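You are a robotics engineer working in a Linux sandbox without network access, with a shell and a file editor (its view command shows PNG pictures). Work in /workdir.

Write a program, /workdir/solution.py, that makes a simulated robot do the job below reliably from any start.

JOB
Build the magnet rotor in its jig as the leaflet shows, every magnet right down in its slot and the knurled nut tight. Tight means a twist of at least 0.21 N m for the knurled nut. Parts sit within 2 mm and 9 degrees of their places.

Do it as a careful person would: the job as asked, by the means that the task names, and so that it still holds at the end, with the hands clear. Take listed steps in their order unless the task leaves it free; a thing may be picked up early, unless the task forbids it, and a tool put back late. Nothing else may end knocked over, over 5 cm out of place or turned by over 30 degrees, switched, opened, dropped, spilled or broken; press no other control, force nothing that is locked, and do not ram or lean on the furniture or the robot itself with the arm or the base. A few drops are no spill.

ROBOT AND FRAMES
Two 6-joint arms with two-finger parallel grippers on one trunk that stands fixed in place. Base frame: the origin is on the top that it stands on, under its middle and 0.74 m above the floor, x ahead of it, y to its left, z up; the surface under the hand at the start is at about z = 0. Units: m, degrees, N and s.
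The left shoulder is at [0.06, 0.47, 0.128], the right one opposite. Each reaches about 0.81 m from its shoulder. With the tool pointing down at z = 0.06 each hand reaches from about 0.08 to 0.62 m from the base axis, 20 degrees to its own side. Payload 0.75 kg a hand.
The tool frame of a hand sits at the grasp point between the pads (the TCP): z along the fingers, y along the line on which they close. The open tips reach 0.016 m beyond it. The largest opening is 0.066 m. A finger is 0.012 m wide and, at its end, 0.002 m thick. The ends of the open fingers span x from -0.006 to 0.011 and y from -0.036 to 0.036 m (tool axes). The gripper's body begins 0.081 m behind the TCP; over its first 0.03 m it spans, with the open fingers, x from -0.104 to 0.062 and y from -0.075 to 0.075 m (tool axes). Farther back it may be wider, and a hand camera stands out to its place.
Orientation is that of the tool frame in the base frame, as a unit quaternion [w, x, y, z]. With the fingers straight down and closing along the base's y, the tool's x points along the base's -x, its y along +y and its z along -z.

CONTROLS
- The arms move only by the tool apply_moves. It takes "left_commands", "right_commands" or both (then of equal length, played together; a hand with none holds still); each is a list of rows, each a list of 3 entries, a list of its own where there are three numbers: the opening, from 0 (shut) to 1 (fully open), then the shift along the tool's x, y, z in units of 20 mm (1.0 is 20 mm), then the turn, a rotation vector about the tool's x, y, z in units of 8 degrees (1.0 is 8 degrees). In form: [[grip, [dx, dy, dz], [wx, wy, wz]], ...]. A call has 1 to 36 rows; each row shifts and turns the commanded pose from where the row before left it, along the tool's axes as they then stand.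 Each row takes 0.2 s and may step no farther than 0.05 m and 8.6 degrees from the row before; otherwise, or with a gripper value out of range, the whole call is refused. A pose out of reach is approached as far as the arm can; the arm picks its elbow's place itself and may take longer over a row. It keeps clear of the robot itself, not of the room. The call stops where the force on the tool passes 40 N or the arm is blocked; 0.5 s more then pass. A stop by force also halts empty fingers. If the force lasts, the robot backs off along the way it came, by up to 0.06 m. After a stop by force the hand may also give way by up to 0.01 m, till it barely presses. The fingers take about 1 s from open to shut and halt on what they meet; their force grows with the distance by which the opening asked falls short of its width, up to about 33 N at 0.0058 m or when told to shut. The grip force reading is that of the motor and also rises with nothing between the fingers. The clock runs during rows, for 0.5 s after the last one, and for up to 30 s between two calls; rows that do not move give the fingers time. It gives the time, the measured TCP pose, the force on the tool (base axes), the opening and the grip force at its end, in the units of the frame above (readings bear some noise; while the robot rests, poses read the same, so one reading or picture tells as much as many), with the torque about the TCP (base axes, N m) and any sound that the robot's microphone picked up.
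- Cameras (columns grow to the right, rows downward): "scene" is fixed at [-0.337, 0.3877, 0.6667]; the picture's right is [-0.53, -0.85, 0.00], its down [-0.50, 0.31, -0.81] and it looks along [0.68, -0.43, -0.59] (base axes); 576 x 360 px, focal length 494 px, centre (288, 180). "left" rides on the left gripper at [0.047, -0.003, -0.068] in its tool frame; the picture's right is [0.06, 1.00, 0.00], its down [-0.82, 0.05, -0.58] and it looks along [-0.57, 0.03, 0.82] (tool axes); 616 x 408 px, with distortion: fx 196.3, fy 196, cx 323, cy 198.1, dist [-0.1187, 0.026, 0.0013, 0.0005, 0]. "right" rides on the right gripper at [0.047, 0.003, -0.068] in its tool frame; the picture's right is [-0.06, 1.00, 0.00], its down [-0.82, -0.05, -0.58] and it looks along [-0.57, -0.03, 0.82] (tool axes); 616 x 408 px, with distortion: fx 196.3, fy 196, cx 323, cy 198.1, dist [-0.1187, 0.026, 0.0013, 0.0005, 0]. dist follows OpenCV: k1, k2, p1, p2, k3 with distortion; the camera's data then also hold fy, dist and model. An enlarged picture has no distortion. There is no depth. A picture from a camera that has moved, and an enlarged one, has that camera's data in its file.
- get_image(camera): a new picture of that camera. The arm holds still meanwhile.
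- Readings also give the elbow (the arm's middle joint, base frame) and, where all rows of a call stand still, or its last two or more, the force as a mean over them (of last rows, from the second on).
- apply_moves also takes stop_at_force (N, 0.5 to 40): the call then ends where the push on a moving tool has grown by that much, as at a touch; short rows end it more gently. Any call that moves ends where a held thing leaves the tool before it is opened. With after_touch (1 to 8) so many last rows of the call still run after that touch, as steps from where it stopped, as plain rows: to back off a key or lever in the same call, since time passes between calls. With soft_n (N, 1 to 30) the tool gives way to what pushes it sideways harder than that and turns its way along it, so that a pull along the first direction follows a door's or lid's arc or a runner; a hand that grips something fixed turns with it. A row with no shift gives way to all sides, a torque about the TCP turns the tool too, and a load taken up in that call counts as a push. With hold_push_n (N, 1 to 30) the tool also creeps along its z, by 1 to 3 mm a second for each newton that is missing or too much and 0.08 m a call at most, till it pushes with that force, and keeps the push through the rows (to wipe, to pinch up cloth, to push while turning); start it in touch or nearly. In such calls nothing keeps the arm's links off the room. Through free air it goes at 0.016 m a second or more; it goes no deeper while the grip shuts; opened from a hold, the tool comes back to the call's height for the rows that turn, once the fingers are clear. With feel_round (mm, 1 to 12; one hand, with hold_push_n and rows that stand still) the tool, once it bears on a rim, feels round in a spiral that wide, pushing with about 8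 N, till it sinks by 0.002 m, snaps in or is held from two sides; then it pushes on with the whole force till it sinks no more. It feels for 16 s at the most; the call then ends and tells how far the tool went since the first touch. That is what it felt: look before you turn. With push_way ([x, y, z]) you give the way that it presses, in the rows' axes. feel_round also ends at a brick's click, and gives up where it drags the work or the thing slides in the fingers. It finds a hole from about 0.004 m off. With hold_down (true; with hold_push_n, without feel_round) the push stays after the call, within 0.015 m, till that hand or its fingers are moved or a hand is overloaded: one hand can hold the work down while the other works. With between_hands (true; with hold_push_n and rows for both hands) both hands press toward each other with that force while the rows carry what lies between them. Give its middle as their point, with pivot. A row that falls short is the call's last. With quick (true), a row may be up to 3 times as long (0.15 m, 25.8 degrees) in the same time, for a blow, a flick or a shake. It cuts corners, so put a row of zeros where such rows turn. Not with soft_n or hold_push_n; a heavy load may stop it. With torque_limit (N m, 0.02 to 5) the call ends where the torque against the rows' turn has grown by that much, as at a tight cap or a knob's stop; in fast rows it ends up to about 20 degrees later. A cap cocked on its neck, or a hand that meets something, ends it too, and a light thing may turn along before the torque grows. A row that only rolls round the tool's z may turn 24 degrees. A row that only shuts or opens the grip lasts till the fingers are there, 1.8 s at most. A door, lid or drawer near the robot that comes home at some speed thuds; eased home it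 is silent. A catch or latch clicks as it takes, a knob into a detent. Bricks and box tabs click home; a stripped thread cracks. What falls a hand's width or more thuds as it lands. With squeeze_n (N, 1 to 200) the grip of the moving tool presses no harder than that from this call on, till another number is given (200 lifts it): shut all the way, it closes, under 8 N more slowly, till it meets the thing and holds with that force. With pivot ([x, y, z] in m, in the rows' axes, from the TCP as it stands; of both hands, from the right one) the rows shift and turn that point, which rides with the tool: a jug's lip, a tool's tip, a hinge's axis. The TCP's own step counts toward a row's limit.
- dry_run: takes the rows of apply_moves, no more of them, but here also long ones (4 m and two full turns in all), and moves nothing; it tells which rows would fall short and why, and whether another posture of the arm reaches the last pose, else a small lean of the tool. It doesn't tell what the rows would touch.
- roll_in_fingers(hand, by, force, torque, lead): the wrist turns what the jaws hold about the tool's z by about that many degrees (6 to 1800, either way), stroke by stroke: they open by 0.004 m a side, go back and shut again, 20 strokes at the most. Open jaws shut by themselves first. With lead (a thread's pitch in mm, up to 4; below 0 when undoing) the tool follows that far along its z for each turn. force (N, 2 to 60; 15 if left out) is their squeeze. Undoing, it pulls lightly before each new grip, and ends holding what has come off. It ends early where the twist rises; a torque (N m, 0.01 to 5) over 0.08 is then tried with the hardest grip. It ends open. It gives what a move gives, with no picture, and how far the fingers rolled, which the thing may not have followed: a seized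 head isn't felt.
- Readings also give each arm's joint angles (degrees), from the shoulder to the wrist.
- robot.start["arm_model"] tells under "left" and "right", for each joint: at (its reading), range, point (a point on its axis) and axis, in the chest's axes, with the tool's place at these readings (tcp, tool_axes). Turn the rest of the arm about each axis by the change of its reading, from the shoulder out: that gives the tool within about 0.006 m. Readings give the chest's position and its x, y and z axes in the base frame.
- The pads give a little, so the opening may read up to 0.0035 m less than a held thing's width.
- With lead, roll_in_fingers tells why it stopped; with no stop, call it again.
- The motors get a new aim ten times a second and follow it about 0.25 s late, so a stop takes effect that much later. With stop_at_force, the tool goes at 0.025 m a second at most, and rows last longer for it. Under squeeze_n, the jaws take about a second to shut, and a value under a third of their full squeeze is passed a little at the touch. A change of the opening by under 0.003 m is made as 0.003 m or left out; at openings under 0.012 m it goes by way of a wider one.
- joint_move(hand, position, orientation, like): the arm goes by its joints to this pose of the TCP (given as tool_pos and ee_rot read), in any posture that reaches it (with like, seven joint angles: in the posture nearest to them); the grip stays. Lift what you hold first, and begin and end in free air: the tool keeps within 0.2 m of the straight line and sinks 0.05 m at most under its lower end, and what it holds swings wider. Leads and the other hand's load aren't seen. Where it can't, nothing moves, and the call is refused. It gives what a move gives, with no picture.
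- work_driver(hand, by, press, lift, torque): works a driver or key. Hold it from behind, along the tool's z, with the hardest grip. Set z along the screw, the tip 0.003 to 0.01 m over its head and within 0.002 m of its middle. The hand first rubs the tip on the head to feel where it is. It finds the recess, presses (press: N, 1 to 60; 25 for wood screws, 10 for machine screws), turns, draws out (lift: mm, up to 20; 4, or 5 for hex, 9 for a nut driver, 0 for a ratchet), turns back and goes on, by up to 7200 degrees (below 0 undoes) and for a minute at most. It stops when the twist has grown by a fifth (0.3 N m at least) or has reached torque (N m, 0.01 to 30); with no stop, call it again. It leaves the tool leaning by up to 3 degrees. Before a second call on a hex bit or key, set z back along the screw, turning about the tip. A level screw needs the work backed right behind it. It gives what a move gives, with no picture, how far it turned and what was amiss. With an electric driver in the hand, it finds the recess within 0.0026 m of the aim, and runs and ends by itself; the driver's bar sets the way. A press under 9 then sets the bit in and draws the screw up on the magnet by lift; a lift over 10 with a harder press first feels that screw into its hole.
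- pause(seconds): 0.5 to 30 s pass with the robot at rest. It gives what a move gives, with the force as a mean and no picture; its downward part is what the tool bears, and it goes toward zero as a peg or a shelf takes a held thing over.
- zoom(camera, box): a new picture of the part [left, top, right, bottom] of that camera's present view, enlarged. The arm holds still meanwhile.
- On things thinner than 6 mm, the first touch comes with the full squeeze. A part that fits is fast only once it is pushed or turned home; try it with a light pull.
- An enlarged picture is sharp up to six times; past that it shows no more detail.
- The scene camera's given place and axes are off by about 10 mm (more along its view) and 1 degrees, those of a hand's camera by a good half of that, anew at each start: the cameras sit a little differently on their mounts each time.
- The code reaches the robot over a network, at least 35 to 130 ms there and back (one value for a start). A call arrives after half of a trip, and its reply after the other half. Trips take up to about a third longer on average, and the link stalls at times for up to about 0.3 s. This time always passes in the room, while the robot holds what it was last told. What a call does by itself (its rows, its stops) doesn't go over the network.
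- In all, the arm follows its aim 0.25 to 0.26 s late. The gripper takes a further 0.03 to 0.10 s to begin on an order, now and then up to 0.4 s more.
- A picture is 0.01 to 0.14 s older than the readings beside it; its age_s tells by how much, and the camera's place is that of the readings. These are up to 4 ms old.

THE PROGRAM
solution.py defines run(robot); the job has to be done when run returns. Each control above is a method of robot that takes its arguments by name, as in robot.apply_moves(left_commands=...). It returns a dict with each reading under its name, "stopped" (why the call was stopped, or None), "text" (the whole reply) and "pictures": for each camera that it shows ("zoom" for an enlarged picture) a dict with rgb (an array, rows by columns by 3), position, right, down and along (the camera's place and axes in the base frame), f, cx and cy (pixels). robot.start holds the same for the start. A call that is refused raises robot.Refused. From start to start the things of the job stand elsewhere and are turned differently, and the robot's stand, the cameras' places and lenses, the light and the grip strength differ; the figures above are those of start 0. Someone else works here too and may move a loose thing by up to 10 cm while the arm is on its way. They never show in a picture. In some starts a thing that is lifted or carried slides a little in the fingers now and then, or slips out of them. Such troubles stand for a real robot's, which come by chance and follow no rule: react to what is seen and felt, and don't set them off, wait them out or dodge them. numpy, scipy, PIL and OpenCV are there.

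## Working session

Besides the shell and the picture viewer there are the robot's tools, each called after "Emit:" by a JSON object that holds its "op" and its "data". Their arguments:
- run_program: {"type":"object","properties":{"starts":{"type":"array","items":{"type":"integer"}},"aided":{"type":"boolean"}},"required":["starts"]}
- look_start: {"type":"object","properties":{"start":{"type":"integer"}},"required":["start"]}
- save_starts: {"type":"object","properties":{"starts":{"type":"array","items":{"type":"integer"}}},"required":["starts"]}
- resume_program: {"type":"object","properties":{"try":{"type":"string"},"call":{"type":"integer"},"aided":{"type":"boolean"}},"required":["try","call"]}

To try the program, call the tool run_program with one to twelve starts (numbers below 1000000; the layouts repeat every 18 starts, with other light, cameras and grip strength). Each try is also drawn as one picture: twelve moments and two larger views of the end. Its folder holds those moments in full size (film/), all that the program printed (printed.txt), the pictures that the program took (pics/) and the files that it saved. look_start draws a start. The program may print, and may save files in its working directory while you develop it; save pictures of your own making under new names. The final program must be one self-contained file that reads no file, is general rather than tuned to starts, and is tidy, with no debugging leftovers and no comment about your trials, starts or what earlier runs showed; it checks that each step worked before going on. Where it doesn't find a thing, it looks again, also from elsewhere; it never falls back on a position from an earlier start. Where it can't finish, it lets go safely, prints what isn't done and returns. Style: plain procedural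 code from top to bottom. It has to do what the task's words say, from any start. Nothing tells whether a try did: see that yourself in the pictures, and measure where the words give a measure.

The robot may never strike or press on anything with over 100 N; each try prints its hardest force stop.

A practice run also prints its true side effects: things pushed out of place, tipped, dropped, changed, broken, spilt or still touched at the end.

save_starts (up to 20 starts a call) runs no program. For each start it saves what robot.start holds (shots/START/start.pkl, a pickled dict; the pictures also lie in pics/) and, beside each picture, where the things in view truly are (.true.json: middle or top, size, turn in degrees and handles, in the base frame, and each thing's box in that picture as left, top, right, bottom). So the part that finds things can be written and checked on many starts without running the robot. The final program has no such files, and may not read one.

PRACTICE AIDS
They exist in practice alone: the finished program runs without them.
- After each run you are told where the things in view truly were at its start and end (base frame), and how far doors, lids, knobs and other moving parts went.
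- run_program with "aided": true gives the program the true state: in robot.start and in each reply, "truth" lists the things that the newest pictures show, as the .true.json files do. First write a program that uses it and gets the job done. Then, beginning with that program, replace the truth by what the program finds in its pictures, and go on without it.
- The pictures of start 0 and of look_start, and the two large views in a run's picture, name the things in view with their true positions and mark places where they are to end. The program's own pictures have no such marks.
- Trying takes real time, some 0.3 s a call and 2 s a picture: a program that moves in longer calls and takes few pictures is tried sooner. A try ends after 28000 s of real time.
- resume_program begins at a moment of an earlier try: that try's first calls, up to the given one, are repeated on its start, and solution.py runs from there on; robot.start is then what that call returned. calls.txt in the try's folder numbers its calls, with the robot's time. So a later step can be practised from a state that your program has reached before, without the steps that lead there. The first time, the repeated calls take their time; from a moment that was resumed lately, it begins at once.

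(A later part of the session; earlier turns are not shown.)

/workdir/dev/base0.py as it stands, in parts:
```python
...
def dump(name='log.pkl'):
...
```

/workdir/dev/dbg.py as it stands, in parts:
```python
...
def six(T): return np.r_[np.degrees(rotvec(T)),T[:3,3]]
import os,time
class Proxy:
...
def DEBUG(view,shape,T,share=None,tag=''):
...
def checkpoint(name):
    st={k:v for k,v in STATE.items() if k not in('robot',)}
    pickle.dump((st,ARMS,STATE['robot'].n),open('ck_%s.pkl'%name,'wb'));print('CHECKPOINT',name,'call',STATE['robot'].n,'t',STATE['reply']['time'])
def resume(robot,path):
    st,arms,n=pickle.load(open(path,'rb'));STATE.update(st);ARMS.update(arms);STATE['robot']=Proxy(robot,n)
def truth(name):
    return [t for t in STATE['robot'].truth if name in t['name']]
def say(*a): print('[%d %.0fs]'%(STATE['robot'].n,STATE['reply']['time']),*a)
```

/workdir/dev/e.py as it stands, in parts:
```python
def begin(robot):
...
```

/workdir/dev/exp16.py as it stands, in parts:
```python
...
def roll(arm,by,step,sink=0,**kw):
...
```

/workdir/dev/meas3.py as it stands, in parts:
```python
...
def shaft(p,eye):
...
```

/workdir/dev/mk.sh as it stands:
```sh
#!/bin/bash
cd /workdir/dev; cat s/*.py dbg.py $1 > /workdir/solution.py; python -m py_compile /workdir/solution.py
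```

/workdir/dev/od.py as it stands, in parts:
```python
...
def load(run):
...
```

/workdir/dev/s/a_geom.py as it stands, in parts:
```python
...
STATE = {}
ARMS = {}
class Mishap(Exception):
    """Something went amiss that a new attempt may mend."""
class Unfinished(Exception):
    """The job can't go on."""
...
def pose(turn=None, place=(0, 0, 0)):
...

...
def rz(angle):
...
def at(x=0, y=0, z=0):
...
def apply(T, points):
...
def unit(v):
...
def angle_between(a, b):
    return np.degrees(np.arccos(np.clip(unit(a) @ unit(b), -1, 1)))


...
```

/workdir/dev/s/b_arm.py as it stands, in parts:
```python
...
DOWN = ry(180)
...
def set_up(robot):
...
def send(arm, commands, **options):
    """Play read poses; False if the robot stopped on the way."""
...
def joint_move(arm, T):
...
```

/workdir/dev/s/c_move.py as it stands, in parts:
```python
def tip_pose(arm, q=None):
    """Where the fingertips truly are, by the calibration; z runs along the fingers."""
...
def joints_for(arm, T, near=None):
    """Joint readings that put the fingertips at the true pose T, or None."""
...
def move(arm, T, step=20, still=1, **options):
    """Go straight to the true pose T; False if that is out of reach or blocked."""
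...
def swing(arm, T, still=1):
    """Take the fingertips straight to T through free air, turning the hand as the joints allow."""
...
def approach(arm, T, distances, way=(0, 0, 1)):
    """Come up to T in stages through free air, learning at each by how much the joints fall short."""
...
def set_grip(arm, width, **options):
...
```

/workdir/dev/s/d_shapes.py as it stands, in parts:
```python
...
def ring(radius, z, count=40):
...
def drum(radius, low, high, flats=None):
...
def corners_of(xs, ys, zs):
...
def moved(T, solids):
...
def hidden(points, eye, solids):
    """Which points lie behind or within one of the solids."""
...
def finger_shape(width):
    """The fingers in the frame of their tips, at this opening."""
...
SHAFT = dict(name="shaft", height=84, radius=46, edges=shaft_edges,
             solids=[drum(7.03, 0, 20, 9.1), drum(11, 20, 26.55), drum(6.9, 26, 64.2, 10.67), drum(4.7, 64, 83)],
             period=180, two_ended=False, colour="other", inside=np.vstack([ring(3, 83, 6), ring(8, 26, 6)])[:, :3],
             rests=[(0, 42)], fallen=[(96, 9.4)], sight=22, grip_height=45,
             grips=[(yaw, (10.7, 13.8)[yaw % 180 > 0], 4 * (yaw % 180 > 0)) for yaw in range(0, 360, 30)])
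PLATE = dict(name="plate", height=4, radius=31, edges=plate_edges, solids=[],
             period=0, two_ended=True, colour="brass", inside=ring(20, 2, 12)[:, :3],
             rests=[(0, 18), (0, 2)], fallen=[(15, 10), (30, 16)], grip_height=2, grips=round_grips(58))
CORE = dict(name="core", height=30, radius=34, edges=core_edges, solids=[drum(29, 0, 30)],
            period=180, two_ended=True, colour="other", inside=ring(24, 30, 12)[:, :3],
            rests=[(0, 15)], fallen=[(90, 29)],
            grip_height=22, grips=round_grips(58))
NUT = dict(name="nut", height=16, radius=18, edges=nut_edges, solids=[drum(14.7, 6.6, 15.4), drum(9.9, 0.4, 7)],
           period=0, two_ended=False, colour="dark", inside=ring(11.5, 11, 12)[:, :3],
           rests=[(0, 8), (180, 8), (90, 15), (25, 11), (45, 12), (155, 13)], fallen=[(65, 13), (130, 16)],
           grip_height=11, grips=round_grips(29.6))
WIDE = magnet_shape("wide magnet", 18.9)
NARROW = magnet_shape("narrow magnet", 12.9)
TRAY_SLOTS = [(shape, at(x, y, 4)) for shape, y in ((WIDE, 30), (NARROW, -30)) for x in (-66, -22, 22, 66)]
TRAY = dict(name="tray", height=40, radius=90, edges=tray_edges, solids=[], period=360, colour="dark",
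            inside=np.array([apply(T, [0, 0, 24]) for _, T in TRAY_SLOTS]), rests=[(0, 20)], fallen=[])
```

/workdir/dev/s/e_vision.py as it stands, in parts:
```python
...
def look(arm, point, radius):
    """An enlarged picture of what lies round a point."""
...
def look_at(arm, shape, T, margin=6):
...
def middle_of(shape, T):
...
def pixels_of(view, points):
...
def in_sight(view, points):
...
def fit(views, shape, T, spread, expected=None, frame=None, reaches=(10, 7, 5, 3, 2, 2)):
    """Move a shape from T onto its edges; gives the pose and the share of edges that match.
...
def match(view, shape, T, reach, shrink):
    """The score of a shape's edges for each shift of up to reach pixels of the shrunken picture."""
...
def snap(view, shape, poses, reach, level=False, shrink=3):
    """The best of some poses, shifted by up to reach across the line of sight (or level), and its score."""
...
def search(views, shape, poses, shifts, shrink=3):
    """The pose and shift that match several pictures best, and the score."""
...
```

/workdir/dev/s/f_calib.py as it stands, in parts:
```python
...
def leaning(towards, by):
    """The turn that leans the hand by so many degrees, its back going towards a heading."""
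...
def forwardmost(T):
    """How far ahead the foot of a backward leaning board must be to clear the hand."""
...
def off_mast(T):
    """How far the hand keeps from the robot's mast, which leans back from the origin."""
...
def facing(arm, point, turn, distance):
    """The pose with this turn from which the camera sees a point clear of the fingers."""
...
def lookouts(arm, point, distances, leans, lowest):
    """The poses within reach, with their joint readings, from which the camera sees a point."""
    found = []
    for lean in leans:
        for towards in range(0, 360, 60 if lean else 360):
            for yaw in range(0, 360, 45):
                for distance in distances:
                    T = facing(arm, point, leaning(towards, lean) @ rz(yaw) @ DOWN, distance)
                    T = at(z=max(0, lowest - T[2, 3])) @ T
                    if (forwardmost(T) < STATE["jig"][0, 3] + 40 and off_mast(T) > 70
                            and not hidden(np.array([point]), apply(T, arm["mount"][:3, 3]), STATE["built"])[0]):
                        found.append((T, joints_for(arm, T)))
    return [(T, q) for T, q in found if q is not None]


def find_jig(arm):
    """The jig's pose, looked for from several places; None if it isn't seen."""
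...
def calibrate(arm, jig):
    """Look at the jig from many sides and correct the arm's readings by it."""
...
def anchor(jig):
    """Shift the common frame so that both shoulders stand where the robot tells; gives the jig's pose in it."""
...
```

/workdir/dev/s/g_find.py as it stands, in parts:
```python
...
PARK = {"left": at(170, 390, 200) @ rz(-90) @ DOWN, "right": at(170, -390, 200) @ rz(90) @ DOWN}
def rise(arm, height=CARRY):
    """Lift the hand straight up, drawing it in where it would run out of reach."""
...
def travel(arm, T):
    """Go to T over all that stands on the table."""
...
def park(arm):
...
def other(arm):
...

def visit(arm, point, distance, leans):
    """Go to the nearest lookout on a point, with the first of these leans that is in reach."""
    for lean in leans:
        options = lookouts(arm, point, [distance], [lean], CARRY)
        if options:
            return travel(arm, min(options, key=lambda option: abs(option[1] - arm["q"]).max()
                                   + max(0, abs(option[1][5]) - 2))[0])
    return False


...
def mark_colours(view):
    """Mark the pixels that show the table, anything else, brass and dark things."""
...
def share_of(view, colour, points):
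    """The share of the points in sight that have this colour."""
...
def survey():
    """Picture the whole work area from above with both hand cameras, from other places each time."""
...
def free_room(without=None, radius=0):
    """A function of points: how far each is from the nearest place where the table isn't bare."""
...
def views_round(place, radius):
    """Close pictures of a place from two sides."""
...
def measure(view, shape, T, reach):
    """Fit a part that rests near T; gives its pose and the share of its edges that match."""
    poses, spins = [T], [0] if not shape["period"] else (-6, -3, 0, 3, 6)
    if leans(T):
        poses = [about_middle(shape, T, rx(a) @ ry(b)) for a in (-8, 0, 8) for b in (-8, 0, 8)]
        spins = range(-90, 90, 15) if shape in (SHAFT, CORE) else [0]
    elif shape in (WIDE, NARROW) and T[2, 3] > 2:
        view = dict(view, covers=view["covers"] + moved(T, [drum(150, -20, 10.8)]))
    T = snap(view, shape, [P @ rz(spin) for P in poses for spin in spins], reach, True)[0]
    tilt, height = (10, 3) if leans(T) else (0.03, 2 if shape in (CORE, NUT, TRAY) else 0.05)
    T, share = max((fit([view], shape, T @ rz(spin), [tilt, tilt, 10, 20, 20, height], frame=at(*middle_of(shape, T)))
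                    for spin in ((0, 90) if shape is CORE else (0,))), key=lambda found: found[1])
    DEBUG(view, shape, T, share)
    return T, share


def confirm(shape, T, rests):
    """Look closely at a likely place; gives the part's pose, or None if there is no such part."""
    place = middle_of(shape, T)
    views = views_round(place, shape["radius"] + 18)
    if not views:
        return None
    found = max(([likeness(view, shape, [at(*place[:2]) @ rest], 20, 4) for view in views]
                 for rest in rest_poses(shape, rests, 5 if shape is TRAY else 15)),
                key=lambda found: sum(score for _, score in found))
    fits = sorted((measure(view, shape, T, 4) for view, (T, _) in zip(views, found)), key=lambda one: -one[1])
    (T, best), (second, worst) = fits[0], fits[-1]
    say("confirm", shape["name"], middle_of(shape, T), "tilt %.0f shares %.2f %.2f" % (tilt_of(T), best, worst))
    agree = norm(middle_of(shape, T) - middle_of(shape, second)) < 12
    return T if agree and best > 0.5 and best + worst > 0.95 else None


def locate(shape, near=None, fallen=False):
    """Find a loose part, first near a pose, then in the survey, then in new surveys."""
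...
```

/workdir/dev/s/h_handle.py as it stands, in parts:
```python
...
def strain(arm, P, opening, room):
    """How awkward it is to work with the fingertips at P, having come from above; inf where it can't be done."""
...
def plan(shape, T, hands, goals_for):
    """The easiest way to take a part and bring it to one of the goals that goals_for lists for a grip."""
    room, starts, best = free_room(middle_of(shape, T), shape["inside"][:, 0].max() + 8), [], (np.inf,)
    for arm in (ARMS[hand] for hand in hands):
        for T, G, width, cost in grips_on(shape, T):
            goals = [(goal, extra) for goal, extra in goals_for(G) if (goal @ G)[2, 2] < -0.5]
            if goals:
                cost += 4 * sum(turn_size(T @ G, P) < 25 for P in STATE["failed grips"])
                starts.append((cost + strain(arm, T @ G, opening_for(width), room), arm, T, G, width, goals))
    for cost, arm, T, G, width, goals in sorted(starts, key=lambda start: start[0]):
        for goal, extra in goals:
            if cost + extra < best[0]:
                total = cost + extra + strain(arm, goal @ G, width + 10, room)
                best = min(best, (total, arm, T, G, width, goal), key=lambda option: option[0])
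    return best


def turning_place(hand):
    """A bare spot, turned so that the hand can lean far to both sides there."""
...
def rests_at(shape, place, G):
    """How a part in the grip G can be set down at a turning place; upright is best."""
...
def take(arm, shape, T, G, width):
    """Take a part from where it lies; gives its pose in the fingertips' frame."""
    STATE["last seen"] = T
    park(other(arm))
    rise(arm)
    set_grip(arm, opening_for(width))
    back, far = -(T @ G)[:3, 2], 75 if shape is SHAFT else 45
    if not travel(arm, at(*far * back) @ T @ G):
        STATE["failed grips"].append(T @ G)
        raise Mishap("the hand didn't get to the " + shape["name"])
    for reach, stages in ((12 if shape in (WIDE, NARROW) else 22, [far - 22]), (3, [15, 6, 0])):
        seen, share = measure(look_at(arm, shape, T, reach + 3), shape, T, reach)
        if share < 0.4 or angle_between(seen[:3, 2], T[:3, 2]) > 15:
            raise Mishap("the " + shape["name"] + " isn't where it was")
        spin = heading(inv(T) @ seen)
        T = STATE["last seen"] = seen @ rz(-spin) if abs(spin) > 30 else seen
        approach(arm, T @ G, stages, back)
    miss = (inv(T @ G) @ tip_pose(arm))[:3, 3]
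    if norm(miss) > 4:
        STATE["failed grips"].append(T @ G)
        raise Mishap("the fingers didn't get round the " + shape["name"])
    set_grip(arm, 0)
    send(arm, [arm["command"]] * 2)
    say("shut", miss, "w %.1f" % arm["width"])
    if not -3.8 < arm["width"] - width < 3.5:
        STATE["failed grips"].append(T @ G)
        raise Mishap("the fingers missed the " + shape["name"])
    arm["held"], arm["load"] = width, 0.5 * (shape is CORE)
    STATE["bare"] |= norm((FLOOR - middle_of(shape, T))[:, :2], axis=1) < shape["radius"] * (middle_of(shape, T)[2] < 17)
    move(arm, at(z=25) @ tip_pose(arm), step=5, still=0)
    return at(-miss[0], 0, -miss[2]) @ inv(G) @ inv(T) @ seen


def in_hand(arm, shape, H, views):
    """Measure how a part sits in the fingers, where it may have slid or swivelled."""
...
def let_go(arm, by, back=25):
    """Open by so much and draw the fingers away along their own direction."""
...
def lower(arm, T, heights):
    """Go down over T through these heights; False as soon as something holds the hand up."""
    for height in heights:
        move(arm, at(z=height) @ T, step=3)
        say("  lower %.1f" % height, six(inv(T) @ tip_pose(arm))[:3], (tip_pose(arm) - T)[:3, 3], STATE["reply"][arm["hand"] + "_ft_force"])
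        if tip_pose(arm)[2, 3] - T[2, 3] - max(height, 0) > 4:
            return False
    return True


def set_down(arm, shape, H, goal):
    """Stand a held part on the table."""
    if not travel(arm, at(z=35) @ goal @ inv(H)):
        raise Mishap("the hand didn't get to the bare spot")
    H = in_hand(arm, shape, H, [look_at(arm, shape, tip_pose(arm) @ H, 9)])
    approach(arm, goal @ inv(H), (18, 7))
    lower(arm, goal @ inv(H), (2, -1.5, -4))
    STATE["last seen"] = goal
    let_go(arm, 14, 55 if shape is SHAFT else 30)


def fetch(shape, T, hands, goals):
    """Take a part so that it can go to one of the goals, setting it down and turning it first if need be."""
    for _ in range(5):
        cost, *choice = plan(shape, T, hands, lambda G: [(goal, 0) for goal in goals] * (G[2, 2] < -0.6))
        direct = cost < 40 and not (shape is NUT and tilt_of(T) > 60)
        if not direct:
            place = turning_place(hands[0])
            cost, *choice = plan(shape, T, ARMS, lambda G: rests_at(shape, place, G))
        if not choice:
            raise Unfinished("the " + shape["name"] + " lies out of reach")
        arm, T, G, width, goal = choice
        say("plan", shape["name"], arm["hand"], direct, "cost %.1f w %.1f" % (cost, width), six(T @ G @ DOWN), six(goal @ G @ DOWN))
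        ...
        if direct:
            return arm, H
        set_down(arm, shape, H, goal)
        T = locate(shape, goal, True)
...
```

View /workdir/m1.png

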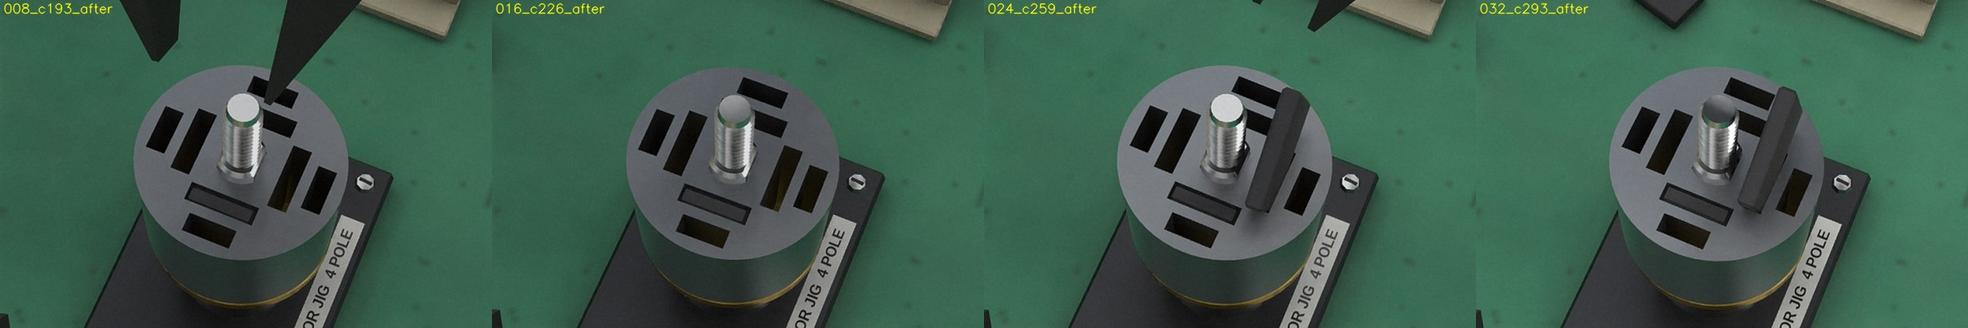

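```bash
cd /workdir/dev; cat > s/i_steps.py <<'EOF'


# ---------------------------------------------------------------- stacking the parts on the jig

PECKS = [(0, 0, 0), (0, 0, 0), (0.7, 0, 2), (-0.7, 0, -2), (0, 0.7, -1), (0, -0.7, 1), (1, 1, 4), (-1, -1, -4),
         (1, -1, 0), (-1, 1, 0)]


def hover(arm, T, entry):
    """Bring the fingertips well over T."""
    if not travel(arm, at(z=entry + 25) @ T):
        raise Mishap("the hand didn't get to the jig")


def peck(arm, T, offset, entry, end):
    """One try at lowering a part into its place, aimed off by an offset; backs off if it doesn't go in."""
    middle = at(*tip_pose(arm)[:2, 3])
    T = at(*offset[:2]) @ middle @ rz(offset[2]) @ inv(middle) @ T
    approach(arm, T, (entry + 14, entry + 8, entry + 3))
    for _ in range(3):
        miss = (tip_pose(arm) - T)[:2, 3]
        say("  aim", miss)
        if norm(miss) > 0.45:
            move(arm, at(*miss * 4 / norm(miss), entry + 7) @ T, step=3)
            approach(arm, T, [entry + 3])
        else:
            break
    if lower(arm, T, np.r_[np.arange(entry - 2, end + 2, -5.5), end]):
        return True
    move(arm, at(z=entry + 20) @ T, step=4, still=2)
    return False


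def stack_on(arm, shape, H, goal, entry, end):
    """Put the held shaft into the jig, or another held part over the shaft."""
    hover(arm, goal @ inv(H), entry)
    for offset in PECKS:
        H = in_hand(arm, shape, H, [look_at(arm, shape, tip_pose(arm) @ H, 9)])
        if peck(arm, goal @ inv(H), offset, entry, end):
            return let_go(arm, 16)
    raise Mishap("the " + shape["name"] + " didn't go on")


def on_jig(shape, goal):
    """A part's pose if it is on the jig, at whatever height it hangs there."""
    views = views_round(middle_of(shape, goal) + [0, 0, 10], shape["radius"] + 22)
    poses = [goal @ rz(yaw) for yaw in range(0, max(shape["period"], 1), 6)]
    T, score = search(views, shape, poses, corners_of((-1, 0, 1), (-1, 0, 1), np.arange(-2, 58, 0.5)))
    T, share = fit(views, shape, T, [3, 3, 5, 2, 2, 3], reaches=(7, 5, 3, 2, 2))
    colour = np.mean([share_of(view, shape["colour"], apply(T, shape["inside"])) for view in views])
    for view in views:
        DEBUG(view, shape, T, share, "_onjig")
    say("on jig", shape["name"], "score %.2f share %.2f colour %.2f" % (score, share, colour), six(inv(goal) @ T))
    return T if share > 0.35 and colour > 0.5 else None


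def clear_hands():
    """Set down whatever is held and lift both hands clear."""
    for arm in ARMS.values():
        if arm["held"]:
            shape, H = arm["part"]
            try:
                set_down(arm, shape, H, rests_at(shape, turning_place(arm["hand"]), inv(H))[0][0])
            except Mishap as mishap:
                print(mishap)
        if not arm["held"]:
            set_grip(arm, max(arm["width"], 20))
        rise(arm)


def stack(shape, height, entry, end):
    """Fetch a part and seat it at this height on the jig."""
    seat = STATE["jig"] @ at(z=height)
    goals = [seat @ rz(yaw) for yaw in range(0, 360, shape["period"] or 15)]
    T = locate(shape)
    for _ in range(6):
        try:
            arm, H, goal = fetch(shape, T, ["left", "right"], goals)
            make_way(arm, seat[:3, 3])
            stack_on(arm, shape, H, goal, entry, end)
        except Mishap as mishap:
            print(mishap)
            clear_hands()
        T = on_jig(shape, seat)
        if T is not None and T[2, 3] - height < 1.5 + 2 * (shape is not PLATE):
            return STATE["built"].extend(moved(seat, shape["solids"]))
        if T is None:
            T = locate(shape, STATE["last seen"], True)
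    raise Unfinished("the " + shape["name"] + " isn't in its place")


# ---------------------------------------------------------------- the magnets

def post_watch():
    """Put the left camera where it sees the core and what the right hand holds over it."""
    arm, point = ARMS["left"], apply(STATE["jig"], [0, 0, 105])
    for towards, lean in ((120, 55), (110, 45), (135, 45), (100, 35)):
        T = facing(arm, point, leaning(towards, lean) @ rz(towards) @ DOWN, 230)
        if norm((tip_pose(arm) - T)[:3, 3]) < 10 or travel(arm, T):
            return
    raise Unfinished("the left hand can't get a view of the jig")


def core_in(view):
    """The core's pose as one picture shows it."""
    view["covers"] += STATE["built"][:len(SHAFT["solids"])]
    T = snap(view, CORE, [STATE["core"] @ rz(yaw) for yaw in (-4, -2, 0, 2, 4)], 5, True)[0]
    T, share = fit([view], CORE, T, [0.3, 0.3, 5, 3, 3, 0.7], reaches=(7, 5, 3, 2, 2))
    DEBUG(view, CORE, T, share)
    say("  core %.2f" % share, six(inv(STATE["core"]) @ T))
    if share < 0.35:
        raise Mishap("the core isn't to be seen")
    return T


def sight_magnet(arm, shape, H):
    """Measure the held magnet and the core with both hand cameras; gives the grip and the core's pose."""
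    held, fingers = tip_pose(arm) @ H, moved(tip_pose(arm), finger_shape(arm["width"])["wedges"])
    own, below = look_at(arm, shape, held, 9), look_at(arm, CORE, STATE["core"], 2)
    across = look(other(arm), apply(STATE["jig"], [0, 0, 105]), 60)
    across["covers"] += fingers
    core, seen = core_in(below), core_in(across)
    across["camera"] = core @ inv(seen) @ across["camera"]
    return in_hand(arm, shape, H, [own, across]), core


def slot_state(shape, slot):
    """By how much the magnet stands out of a slot; None if the slot is empty."""
    found = []
    for arm in ARMS.values():
        view = look_at(arm, CORE, STATE["core"] @ at(z=15), 8)
        core = core_in(view)
        spots = apply(core @ slot, corners_of((-4, -2, 0, 2, 4), (-0.7, 0.7), [30]))
        if in_sight(view, spots).mean() > 0.3:
            shades = []
            for points in (spots, apply(core, ring(27, 30, 24)[:, :3])):
                x, y = np.int32(np.round(pixels_of(view, points[in_sight(view, points)]))).T
                shades.append(np.median(view["rgb"][y, x, 2]))
            above = dict(view, covers=view["covers"] + moved(core, [drum(40, 0, 30.3)]))
            scores = [match(above, shape, core @ slot @ at(z=z), 0, 2)[0, 0] for z in np.arange(0, 31, 0.5)]
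            found.append((shades[0] / shades[1], np.argmax(scores) / 2, max(scores)))
            say("  slot", arm["hand"], "shade %.2f (%d) out %.1f score %.2f" % (found[-1][0], shades[1], *found[-1][1:]))
    return 0


def put_magnet(arm, shape, H, slot):
    """Put the held magnet into a slot, given in the core's frame."""
    hover(arm, STATE["core"] @ slot @ inv(H), 60)
    for offset in PECKS:
        H, core = sight_magnet(arm, shape, H)
        T = core @ slot @ inv(H)
        beside_shaft = shape is WIDE and arm["held"] < 6
        if peck(arm, T, offset, 30, (81 if beside_shaft else 75) - T[2, 3]):
            let_go(arm, 4, 15)
            return move(arm, at(z=85) @ T, still=2)
        move(arm, at(z=85) @ T, still=2)
    raise Mishap("the " + shape["name"] + " didn't go into its slot")


def fill_slot(shape, slot):
    """Fetch a magnet, from the tray while it has one, and see it right down in a slot."""
    for _ in range(6):
        in_tray = [i for i, (kind, _) in enumerate(TRAY_SLOTS) if kind is shape]
        T = STATE["tray"] @ TRAY_SLOTS.pop(in_tray[0])[1] if in_tray else locate(shape, STATE["last seen"], True)
        post_watch()
        try:
            arm, H, goal = fetch(shape, T, ["right"], [STATE["core"] @ slot @ rz(yaw) for yaw in (0, 180)])
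            post_watch()
            put_magnet(arm, shape, H, inv(STATE["core"]) @ goal)
            if slot_state(shape, slot) == 0:
                return
        except Mishap as mishap:
            print(mishap)
            clear_hands()
    raise Unfinished("a " + shape["name"] + " isn't in its slot")


def fill_slots(shape, radius):
    if "tray" not in STATE:
        STATE["tray"], STATE["core"] = locate(TRAY), STATE["jig"] @ at(z=39.5)
    for yaw in (0, 90, 180, 270):
        fill_slot(shape, rz(yaw) @ at(radius) @ rz(90))
        checkpoint("m%d_%d" % (radius, yaw))


# ---------------------------------------------------------------- the nut

def grip_nut(arm, height, roll):
    """Grip the nut on the shaft from straight above, with the wrist at this roll."""
    tips = [STATE["jig"] @ at(z=height + 5.5) @ rz(yaw) @ DOWN @ at(1) for yaw in range(0, 360, 5)]
    options = [(T, joints_for(arm, T)) for T in tips]
    T = min((option for option in options if option[1] is not None), key=lambda option: abs(option[1][5] - roll))[0]
    if norm((tip_pose(arm) - T)[:3, 3]) > 15:
        travel(arm, at(z=25) @ T)
        approach(arm, T, (12, 5))
    else:
        swing(arm, at(z=2) @ T)
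    approach(arm, T, [0])
    set_grip(arm, 0)
    say("nut grip", (tip_pose(arm) - T)[:3, 3], "q5 %.0f w %.1f" % (np.degrees(arm["q"][5]), arm["width"]))
    if not 26 < arm["width"] < 32:
        raise Unfinished("the nut isn't on the shaft")


def turn_nut(arm, by, step, **options):
    """Turn the gripped nut clockwise about its axis, following the thread; False if it stopped early."""
    axis, count = arm["command"] @ at(2.5), int(np.ceil(by / step))
    angles = by * np.arange(1, count + 1) / count
    return send(arm, [at(z=-angle / 240) @ axis @ rz(angle) @ at(-2.5) for angle in angles], **options)


def screw_nut():
    """Run the nut down in long strokes, then tighten it in short ones."""
    arm, height, twists = ARMS["left"], 83, []
    park(other(arm))
    set_grip(arm, 42)
    for _ in range(20):
        grip_nut(arm, height, 2.6)
        first = arm["q"][5]
        free = turn_nut(arm, 280, 8, torque_limit=0.15)
        height = max(73.5, height - np.degrees(first - arm["q"][5]) / 240)
        say("turned %.0f height %.1f" % (np.degrees(first - arm["q"][5]), height), free, STATE["reply"]["left_moment"])
        if not free:
            for _ in range(8):
                turn_nut(arm, 4, 2)
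                twists.append(STATE["reply"]["left_moment"][2])
                if arm["width"] < 27.7:
                    break
            say("twists", twists, arm["width"])
        set_grip(arm, 42)
        if sum(twist > 0.28 for twist in twists) >= 4:
            break
    rise(arm)
    on_jig(NUT, STATE["jig"] @ at(z=73.5))
    if sum(twist > 0.25 for twist in twists) < 2:
        raise Unfinished("the nut isn't tight")


# ---------------------------------------------------------------- the job

def prepare():
    """Find the jig, calibrate both arms on it and survey the table."""
    for hand in ("right", "left"):
        joint_move(ARMS[hand], PARK[hand])
    STATE["jig"] = find_jig(ARMS["left"])
    if STATE["jig"] is None:
        raise Unfinished("the jig wasn't found")
    for arm in ARMS.values():
        if not any(calibrate(arm, STATE["jig"]) for _ in range(3)):
            raise Unfinished("the " + arm["hand"] + " arm couldn't be calibrated")
        park(arm)
    STATE["jig"] = anchor(STATE["jig"])
    survey()


STEPS = [("finding the jig", prepare, ()),
         ("the shaft", stack, (SHAFT, 8, 20, -1.5)),
         ("the lower plate", stack, (PLATE, 35.5, 56.5, 0)),
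         ("the core", stack, (CORE, 39.5, 52.5, -1)),
         ("the wide magnets", fill_slots, (WIDE, 14)),
         ("the narrow magnets", fill_slots, (NARROW, 22.5)),
         ("the upper plate", stack, (PLATE, 69.5, 22.5, -1)),
         ("the nut", stack, (NUT, 83, 9, -1)),
         ("tightening the nut", screw_nut, ())]
EOF
python - <<'EOF'
import re
p='s/h_handle.py';s=open(p).read()
s=s.replace('''    STATE["last seen"] = T
    park(other(arm))
''','''    STATE["last seen"] = T
    make_way(arm, T[:3, 3])
''')
s=s.replace('''    arm["held"], arm["load"] = width, 0.5 * (shape is CORE)
''','''    H = at(-miss[0], 0, -miss[2]) @ inv(G) @ inv(T) @ seen
    arm["held"], arm["load"], arm["part"] = width, 0.5 * (shape is CORE), (shape, H)
''')
s=s.replace('''    return at(-miss[0], 0, -miss[2]) @ inv(G) @ inv(T) @ seen
''','''    return H
''')
s=s.replace('''            return arm, H
''','''            return arm, H, goal
''')
s=s.replace('''    if not travel(arm, at(z=35) @ goal @ inv(H)):''','''    make_way(arm, goal[:3, 3])
    if not travel(arm, at(z=35) @ goal @ inv(H)):''')
s=s.replace('12 if shape in (WIDE, NARROW) else 22','12 if "magnet" in shape["name"] else 22')
s=s.replace('''    room, starts, best = free_room(middle_of(shape, T), shape["inside"][:, 0].max() + 8), [], (np.inf,)
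''','''    room, starts, ends, best = free_room(middle_of(shape, T), shape["inside"][:, 0].max() + 8), [], {}, (np.inf,)
''')
s=s.replace('''                total = cost + extra + strain(arm, goal @ G, width + 10, room)
                best = min(best, (total, arm, T, G, width, goal), key=lambda option: option[0])
''','''                key = arm["hand"], *np.round(goal @ G, 2).flat
                if key not in ends:
                    ends[key] = strain(arm, goal @ G, width + 10, room)
                best = min(best, (cost + extra + ends[key], arm, T, G, width, goal), key=lambda option: option[0])
''')
open(p,'w').write(s)
p='s/g_find.py';s=open(p).read()
s=s.replace('''def visit(arm''','''def make_way(arm, point):
    """Park the other arm unless it keeps well to its own side of a point."""
    if (tip_pose(other(arm))[1, 3] - point[1]) * (1 if arm["hand"] == "right" else -1) < 190:
        park(other(arm))


def visit(arm''')
s=s.replace('if shape in (SHAFT, CORE) else [0]','if shape["name"] in ("shaft", "core") else [0]')
s=s.replace('elif shape in (WIDE, NARROW) and','elif "magnet" in shape["name"] and')
s=s.replace('2 if shape in (CORE, NUT, TRAY) else','2 if shape["name"] in ("core", "nut", "tray") else')
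open(p,'w').write(s)
EOF
cat > main.py <<'EOF'
import traceback
RESUME=None
def run(robot):
    t0=time.process_time()
    if RESUME: resume(robot,RESUME[0]);first=RESUME[1]
    else: set_up(Proxy(robot));first=0
    try:
        for i,(name,step,arguments) in list(enumerate(STEPS))[first:]:
            say('=====',name,'cpu %.0f'%(time.process_time()-t0));STATE["failed grips"]=[]
            step(*arguments);checkpoint('s%d'%i)
        for arm in ARMS.values():park(arm)
        say('ALL DONE')
    except Exception:traceback.print_exc(file=sys.stdout)
EOF
python - <<'EOF'
p='dbg.py';s=open(p).read()
s=s.replace('import os,time','import os,time,sys')
s=s.replace('''    st={k:v for k,v in STATE.items() if k not in('robot',)}
''','''    st={k:v for k,v in STATE.items() if k not in('robot','views')};st['slots']=[(s['name'],T) for s,T in TRAY_SLOTS];st['reply']={k:v for k,v in st['reply'].items() if k!='pictures'}
    if 'views' in STATE:
        f=os.path.abspath('views%d.pkl'%STATE['surveys']);st['viewfile']=STATE.get('viewfile') if STATE.get('viewfile','').endswith('views%d.pkl'%STATE['surveys']) else f
        if st['viewfile']==f and not os.path.exists(f):pickle.dump([{k:x for k,x in v.items() if k in('rgb','f','middle','camera','covers','q')} for v in STATE['views']],open(f,'wb'))
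''')
s=s.replace('''pickle.dump((st,ARMS,STATE['robot'].n)''','''pickle.dump((st,{h:{k:v for k,v in a.items() if k!='part'} for h,a in ARMS.items()},STATE['robot'].n)''')
s=s.replace('''STATE['robot']=Proxy(robot,n)
''','''STATE['robot']=Proxy(robot,n)
    if 'slots' in st:TRAY_SLOTS[:]=[({'wide magnet':WIDE,'narrow magnet':NARROW}[k],T) for k,T in st['slots']]
    if 'viewfile' in st:STATE['views']=[mark_colours(dict(v,image=cv2.GaussianBlur(16*np.sqrt(np.float32(v['rgb'])+4),(0,0),.8))) for v in pickle.load(open(st['viewfile'],'rb'))]
''')
open(p,'w').write(s)
EOF
./mk.sh main.py; df -h /workdir | tail -1
```

```text
/dev/vda        252G  2.5G   79G   4% /
```

Emit:
{"op": "run_program", "data": {"starts": [3]}}

```text
start 3: the program ran to its end; ended at 202 s after 104 calls; force stops 0; side effects: none; picture: runs/029_start3/film.png
truly, at the start (base frame, m): rotor shaft middle [0.422, 0.081, 0.042], turned 126.0 degrees; brass end plate middle [0.35, 0.359, 0.018], turned -90.0 degrees; brass end plate middle [0.35, 0.271, 0.018], turned -90.0 degrees; slotted rotor core middle [0.069, 0.273, 0.015], turned 5.0 degrees; wide magnet middle [0.343, -0.059, 0.019], turned -90.0 degrees; wide magnet middle [0.343, -0.103, 0.019], turned -90.0 degrees; wide magnet middle [0.343, -0.147, 0.019], turned -90.0 degrees; wide magnet middle [0.343, -0.191, 0.019], turned -90.0 degrees; narrow magnet middle [0.283, -0.059, 0.019], turned -90.0 degrees; narrow magnet middle [0.283, -0.103, 0.019], turned -90.0 degrees; narrow magnet middle [0.283, -0.147, 0.019], turned -90.0 degrees; narrow magnet middle [0.283, -0.191, 0.019], turned -90.0 degrees; knurled nut middle [0.228, 0.188, 0.008], turned -144.0 degrees; leaflet middle [0.607, 0.118, 0.133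], turned -92.0 degrees
truly, at the end (base frame, m): rotor shaft middle [0.422, 0.081, 0.042], turned 126.0 degrees; brass end plate middle [0.35, 0.359, 0.018], turned -90.0 degrees; brass end plate middle [0.35, 0.271, 0.018], turned -90.0 degrees; slotted rotor core middle [0.069, 0.273, 0.015], turned 5.0 degrees; wide magnet middle [0.343, -0.059, 0.019], turned -90.0 degrees; wide magnet middle [0.343, -0.103, 0.019], turned -90.0 degrees; wide magnet middle [0.343, -0.147, 0.019], turned -90.0 degrees; wide magnet middle [0.343, -0.191, 0.019], turned -90.0 degrees; narrow magnet middle [0.283, -0.059, 0.019], turned -90.0 degrees; narrow magnet middle [0.283, -0.103, 0.019], turned -90.0 degrees; narrow magnet middle [0.283, -0.147, 0.019], turned -90.0 degrees; narrow magnet middle [0.283, -0.191, 0.019], turned -90.0 degrees; knurled nut middle [0.228, 0.188, 0.008], turned -144.0 degrees; leaflet middle [0.607, 0.118, 0.133], turned -92.0 degrees
[0 0s] ===== finding the jig cpu 0
[33 64s] calibrated 11 1.00 0.93
[63 128s] calibrated 11 1.00 0.57
CHECKPOINT s0 call 100 t 186.2
[100 186s] ===== the shaft cpu 16
[100 186s] candidates shaft 0.45(407,80,42 t0) 0.28(66,253,42 t0) 0.23(241,155,42 t0) 0.23(64,274,42 t0) 0.21(243,-208,42 t0)
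[104 202s] confirm shaft [407.28  80.46  41.99] tilt 0 shares 0.81 0.79
Traceback (most recent call last):
  File "solution.py", line 1534, in run
    step(*arguments);checkpoint('s%d'%i)
    ~~~~^^^^^^^^^^^^
  File "solution.py", line 1297, in stack
    arm, H, goal = fetch(shape, T, ["left", "right"], goals)
                   ~~~~~^^^^^^^^^^^^^^^^^^^^^^^^^^^^^^^^^^^^
  File "solution.py", line 1204, in fetch
    cost, *choice = plan(shape, T, hands, lambda G: [(goal, 0) for goal in goals] * (G[2, 2] < -0.6))
                    ~~~~^^^^^^^^^^^^^^^^^^^^^^^^^^^^^^^^^^^^^^^^^^^^^^^^^^^^^^^^^^^^^^^^^^^^^^^^^^^^^
  File "solution.py", line 1083, in plan
    goals = [(goal, extra) for goal, extra in goals_for(G) if (goal @ G)[2, 2] < -0.5]
                                              ~~~~~~~~~^^^
  File "solution.py", line 1204, in <lambda>
    cost, *choice = plan(shape, T, hands, lambda G: [(goal, 0) for goal in goals] * (G[2, 2] < -0.6))
                                                    ~~~~~~~~~~~~~~~~~~~~~~~~~~~~~~^~~~~~~~~~~~~~~~~~
TypeError: can't multiply sequence by non-int of type 'numpy.bool'
```

```bash
cd /workdir/dev; sed -i 's/lambda G: \[(goal, 0) for goal in goals\] \* (G\[2, 2\] < -0.6))/lambda G: [(goal, 0) for goal in goals if G[2, 2] < -0.6])/' s/h_handle.py; cat > rs.sh <<'EOF'
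#!/bin/bash
# rs.sh RUN CK FIRST  -> build resuming from checkpoint ; rs.sh alone -> full
cd /workdir/dev; cp main.py e.py
[ -n "$1" ] && echo "RESUME=('/workdir/runs/$1/ck_$2.pkl',$3)" >> e.py
[ -n "$4" ] && cat $4 >> e.py
./mk.sh e.py; [ -n "$1" ] && grep -h "CHECKPOINT $2 " /workdir/runs/$1/printed.txt; python -m pyflakes /workdir/solution.py 2>/dev/null | head
EOF
chmod +x rs.sh; ./rs.sh 029_start3 s0 1; wc -l s/*.py
```

```text
CHECKPOINT s0 call 100 t 186.2
   98 s/a_geom.py
  133 s/b_arm.py
   91 s/c_move.py
  163 s/d_shapes.py
  184 s/e_vision.py
  131 s/f_calib.py
  230 s/g_find.py
  189 s/h_handle.py
  264 s/i_steps.py
 1483 total
```

Emit:
{"op": "resume_program", "data": {"try": "029_start3", "call": 100}}

```text
start 3: the program ran to its end; ended at 257 s after 43 calls; force stops 0; side effects: none; picture: runs/030_start3/film.png
truly, at the start (base frame, m): rotor shaft middle [0.422, 0.081, 0.042], turned 126.0 degrees; brass end plate middle [0.35, 0.359, 0.018], turned -90.0 degrees; brass end plate middle [0.35, 0.271, 0.018], turned -90.0 degrees; slotted rotor core middle [0.069, 0.273, 0.015], turned 5.0 degrees; wide magnet middle [0.343, -0.059, 0.019], turned -90.0 degrees; wide magnet middle [0.343, -0.103, 0.019], turned -90.0 degrees; wide magnet middle [0.343, -0.147, 0.019], turned -90.0 degrees; wide magnet middle [0.343, -0.191, 0.019], turned -90.0 degrees; narrow magnet middle [0.283, -0.059, 0.019], turned -90.0 degrees; narrow magnet middle [0.283, -0.103, 0.019], turned -90.0 degrees; narrow magnet middle [0.283, -0.147, 0.019], turned -90.0 degrees; narrow magnet middle [0.283, -0.191, 0.019], turned -90.0 degrees; knurled nut middle [0.228, 0.188, 0.008], turned -144.0 degrees; leaflet middle [0.607, 0.118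, 0.133], turned -92.0 degrees
truly, at the end (base frame, m): rotor shaft middle [0.285, 0.1, 0.05], turned 90.0 degrees; brass end plate middle [0.35, 0.359, 0.018], turned -90.0 degrees; brass end plate middle [0.35, 0.271, 0.018], turned -90.0 degrees; slotted rotor core middle [0.069, 0.273, 0.015], turned 5.0 degrees; wide magnet middle [0.343, -0.059, 0.019], turned -90.0 degrees; wide magnet middle [0.343, -0.103, 0.019], turned -90.0 degrees; wide magnet middle [0.343, -0.147, 0.019], turned -90.0 degrees; wide magnet middle [0.343, -0.191, 0.019], turned -90.0 degrees; narrow magnet middle [0.283, -0.059, 0.019], turned -90.0 degrees; narrow magnet middle [0.283, -0.103, 0.019], turned -90.0 degrees; narrow magnet middle [0.283, -0.147, 0.019], turned -90.0 degrees; narrow magnet middle [0.283, -0.191, 0.019], turned -90.0 degrees; knurled nut middle [0.228, 0.188, 0.008], turned -144.0 degrees; leaflet middle [0.607, 0.118, 0.133], turned -92.0 degrees
[100 186s] ===== the shaft cpu 0
[100 186s] candidates shaft 0.45(407,80,42 t0) 0.28(66,253,42 t0) 0.23(241,155,42 t0) 0.23(64,274,42 t0) 0.21(243,-208,42 t0)
[104 201s] confirm shaft [407.65  80.51  41.99] tilt 0 shares 0.82 0.79
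[104 201s] plan shaft left True cost 1.4 w 10.7 [-11.48 -23.22 -51.77 408.42  79.50  42.27] [-19.58 -19.62 -88.34 270.59  99.13  50.28]
[115 218s] shut [  0.03   0.29  -0.18] w 9.8
[120 225s] in hand shaft 0.91 [  0.32   0.18  -0.54   1.69   0.01  -0.59]
[123 229s]   aim [ -0.04  -0.59]
[125 232s]   aim [  1.25   1.16]
[127 234s]   aim [  0.33   0.07]
[128 235s]   lower 18.0 [ -0.23  -0.15  -0.12] [ -0.07   0.29  18.45] [0.3, 0.2, 4.6]
[129 236s]   lower 12.5 [ -0.11  -0.27  -0.04] [  0.03  -0.45  12.53] [0.2, -1.8, 2.7]
[130 238s]   lower 7.0 [ -0.12  -0.28  -0.10] [ -0.06  -0.59   7.37] [1.0, -1.7, 2.6]
[131 239s]   lower 1.5 [ -0.03  -0.19   0.02] [  0.04  -0.49   2.82] [0.2, -1.0, 5.3]
[132 240s]   lower -1.5 [ -0.06  -0.31  -0.11] [  0.05  -0.27  -0.34] [0.7, -0.7, 4.1]
[139 251s] on jig shaft score 0.47 share 0.72 colour 1.00 [  0.00   0.07  -0.54  -0.41   0.64  -0.82]
CHECKPOINT s1 call 139 t 250.6
[139 251s] ===== the lower plate cpu 8
[139 251s] candidates plate 0.44(337,272,18 t0) 0.39(341,354,2 t0) 0.32(338,360,18 t0) 0.20(341,261,2 t0) 0.19(337,259,2 t0)
[143 257s] confirm plate [337.17 271.91  17.99] tilt 0 shares 0.93 0.91
Traceback (most recent call last):
  File "solution.py", line 1534, in run
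    step(*arguments);checkpoint('s%d'%i)
    ~~~~^^^^^^^^^^^^
  File "solution.py", line 1297, in stack
    arm, H, goal = fetch(shape, T, ["left", "right"], goals)
                   ~~~~~^^^^^^^^^^^^^^^^^^^^^^^^^^^^^^^^^^^^
  File "solution.py", line 1204, in fetch
    cost, *choice = plan(shape, T, hands, lambda G: [(goal, 0) for goal in goals if G[2, 2] < -0.6])
                    ~~~~^^^^^^^^^^^^^^^^^^^^^^^^^^^^^^^^^^^^^^^^^^^^^^^^^^^^^^^^^^^^^^^^^^^^^^^^^^^^
  File "solution.py", line 1082, in plan
    for T, G, width, cost in grips_on(shape, T):
                             ~~~~~~~~^^^^^^^^^^
  File "solution.py", line 1067, in grips_on
    for T in [T] + [T @ at(z=shape["height"]) @ rx(180)] * (shape["two_ended"] and tilt_of(T) > 60):
                   ~~~~~~~~~~~~~~~~~~~~~~~~~~~~~~~~~~~~~~^~~~~~~~~~~~~~~~~~~~~~~~~~~~~~~~~~~~~~~~~~
TypeError: can't multiply sequence by non-int of type 'numpy.bool'
```

```bash
cd /workdir/dev; sed -i 's/    return np.degrees(np.arccos(np.clip(unit(a) @ unit(b), -1, 1)))/    return float(np.degrees(np.arccos(np.clip(unit(a) @ unit(b), -1, 1))))/' s/a_geom.py; ./rs.sh 030_start3 s1 2; tail -n 3 ../runs/030_start3/calls.txt | cut -c1-150
```

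```text
CHECKPOINT s1 call 139 t 250.6
141 253.8 s zoom
142 257.1 s apply_moves
143 257.1 s zoom
```

Emit:
{"op": "resume_program", "data": {"try": "030_start3", "call": 139}}

```text
start 3: the program ran to its end; ended at 309 s after 40 calls; force stops 0; side effects: none; picture: runs/031_start3/film.png
truly, at the start (base frame, m): rotor shaft middle [0.422, 0.081, 0.042], turned 126.0 degrees; brass end plate middle [0.35, 0.359, 0.018], turned -90.0 degrees; brass end plate middle [0.35, 0.271, 0.018], turned -90.0 degrees; slotted rotor core middle [0.069, 0.273, 0.015], turned 5.0 degrees; wide magnet middle [0.343, -0.059, 0.019], turned -90.0 degrees; wide magnet middle [0.343, -0.103, 0.019], turned -90.0 degrees; wide magnet middle [0.343, -0.147, 0.019], turned -90.0 degrees; wide magnet middle [0.343, -0.191, 0.019], turned -90.0 degrees; narrow magnet middle [0.283, -0.059, 0.019], turned -90.0 degrees; narrow magnet middle [0.283, -0.103, 0.019], turned -90.0 degrees; narrow magnet middle [0.283, -0.147, 0.019], turned -90.0 degrees; narrow magnet middle [0.283, -0.191, 0.019], turned -90.0 degrees; knurled nut middle [0.228, 0.188, 0.008], turned -144.0 degrees; leaflet middle [0.607, 0.118, 0.133], turned -92.0 degrees
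truly, at the end (base frame, m): rotor shaft middle [0.285, 0.1, 0.05], turned 90.0 degrees; brass end plate middle [0.35, 0.359, 0.018], turned -90.0 degrees; brass end plate middle [0.285, 0.1, 0.038], turned -90.0 degrees; slotted rotor core middle [0.069, 0.273, 0.015], turned 5.0 degrees; wide magnet middle [0.343, -0.059, 0.019], turned -90.0 degrees; wide magnet middle [0.343, -0.103, 0.019], turned -90.0 degrees; wide magnet middle [0.343, -0.147, 0.019], turned -90.0 degrees; wide magnet middle [0.343, -0.191, 0.019], turned -90.0 degrees; narrow magnet middle [0.283, -0.059, 0.019], turned -90.0 degrees; narrow magnet middle [0.283, -0.103, 0.019], turned -90.0 degrees; narrow magnet middle [0.283, -0.147, 0.019], turned -90.0 degrees; narrow magnet middle [0.283, -0.191, 0.019], turned -90.0 degrees; knurled nut middle [0.228, 0.188, 0.008], turned -144.0 degrees; leaflet middle [0.607, 0.118, 0.133], turned -92.0 degrees
[139 251s] ===== the lower plate cpu 0
[139 251s] candidates plate 0.44(337,272,18 t0) 0.39(341,354,2 t0) 0.32(338,360,18 t0) 0.20(341,261,2 t0) 0.19(337,259,2 t0)
[143 257s] confirm plate [337.02 270.92  18.00] tilt 0 shares 0.91 0.90
[143 257s] plan plate left True cost 15.0 w 58.0 [  0.00  -0.00  90.00 337.02 270.92  15.00] [  0.00  -0.00  90.10 270.59 100.40  34.50]
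[154 277s] shut [  0.20  -0.13  -0.03] w 57.1
[159 284s] in hand plate 0.87 [  0.35  -1.55   0.41  -0.26   0.01  -0.10]
[162 288s]   aim [  0.44   1.05]
[164 290s]   aim [  0.28  -0.62]
[166 293s]   aim [ -0.06   0.40]
[167 294s]   lower 54.5 [ -0.05   0.03  -0.03] [  0.35  -0.17  55.38] [5.0, -6.6, -0.3]
[168 295s]   lower 49.0 [ -0.19  -0.29  -0.03] [  0.32   0.25  48.14] [1.0, -1.0, 2.9]
[169 296s]   lower 43.5 [ -0.07  -0.02  -0.03] [  0.04   0.15  44.59] [0.3, -1.7, 2.5]
[170 298s]   lower 38.0 [ -0.00   0.00   0.00] [ -0.34   0.31  37.88] [0.8, -1.2, 2.5]
[171 299s]   lower 32.5 [  0.02   0.03  -0.00] [ -0.34   0.44  32.15] [-0.1, -0.2, 2.8]
[172 300s]   lower 27.0 [  0.02   0.03  -0.05] [ -0.35   0.40  26.55] [1.2, -0.7, 2.6]
[173 301s]   lower 21.5 [  0.02   0.02  -0.06] [ -0.16   0.25  21.14] [0.2, -0.6, 3.5]
[174 303s]   lower 16.0 [  0.03   0.03  -0.06] [ -0.08   0.11  15.53] [0.4, -1.6, 2.3]
[175 304s]   lower 10.5 [  0.02   0.03  -0.11] [ -0.09   0.06  10.41] [0.8, -1.2, 2.3]
[176 305s]   lower 5.0 [  0.02  -0.06   0.04] [ -0.40   0.54   4.21] [0.5, -0.5, 2.5]
[177 306s]   lower 0.0 [  0.01  -0.02   0.05] [ -0.13   0.38  -0.39] [0.2, -0.2, 4.9]
Traceback (most recent call last):
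  File "solution.py", line 1534, in run
    step(*arguments);checkpoint('s%d'%i)
    ~~~~^^^^^^^^^^^^
  File "solution.py", line 1303, in stack
    T = on_jig(shape, seat)
  File "solution.py", line 1267, in on_jig
    T, score = search(views, shape, poses, corners_of((-1, 0, 1), (-1, 0, 1), np.arange(-2, 58, 0.5)))
               ~~~~~~^^^^^^^^^^^^^^^^^^^^^^^^^^^^^^^^^^^^^^^^^^^^^^^^^^^^^^^^^^^^^^^^^^^^^^^^^^^^^^^^^
  File "solution.py", line 661, in search
    if total.max() > best[1]:
       ^^^^^^^^^
AttributeError: 'int' object has no attribute 'max'
```

```bash
cd /workdir/dev; python - <<'EOF'
p='s/f_calib.py';s=open(p).read()
old=s[s.index('                    if (forwardmost(T) < STATE["jig"][0, 3] + 40'):s.index('                        found.append((T, joints_for(arm, T)))')]
s=s.replace(old,'''                    eye = apply(T, arm["mount"][:3, 3])
                    if (forwardmost(T) < STATE["jig"][0, 3] + 40 and off_mast(T) > 70
                            and not hidden((point + 35 * unit(eye - point))[None], eye, STATE["built"])[0]):
''')
open(p,'w').write(s)
p='s/i_steps.py';s=open(p).read()
s=s.replace('''    poses = [goal @ rz(yaw) for yaw in range(0, max(shape["period"], 1), 6)]
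''','''    if not views:
        raise Unfinished("no hand can get a view of the jig")
    poses = [goal @ rz(yaw) for yaw in range(0, max(shape["period"], 1), 6)]
''')
open(p,'w').write(s)
p='s/h_handle.py';s=open(p).read()
s=s.replace('''        say("  lower %.1f" % height, six(inv(T) @ tip_pose(arm))[:3], (tip_pose(arm) - T)[:3, 3], STATE["reply"][arm["hand"] + "_ft_force"])
''','''        trace("%.0f:%.1f,%.1f,%.1f" % (height, *(tip_pose(arm) - at(z=height) @ T)[:3, 3]))
''')
open(p,'w').write(s)
p='s/i_steps.py';s=open(p).read()
s=s.replace('''say("  aim", miss)''','''trace("aim %.1f,%.1f" % tuple(miss))''')
open(p,'w').write(s)
p='dbg.py';s=open(p).read()
s=s.replace('''def say(*a): print(''','''_T=[]
def trace(x):_T.append(x)
def say(*a):
    if _T:print('    ',*_T);_T.clear()
    print(''')
open(p,'w').write(s)
EOF
./rs.sh 030_start3 s1 2
```

```text
CHECKPOINT s1 call 139 t 250.6
```

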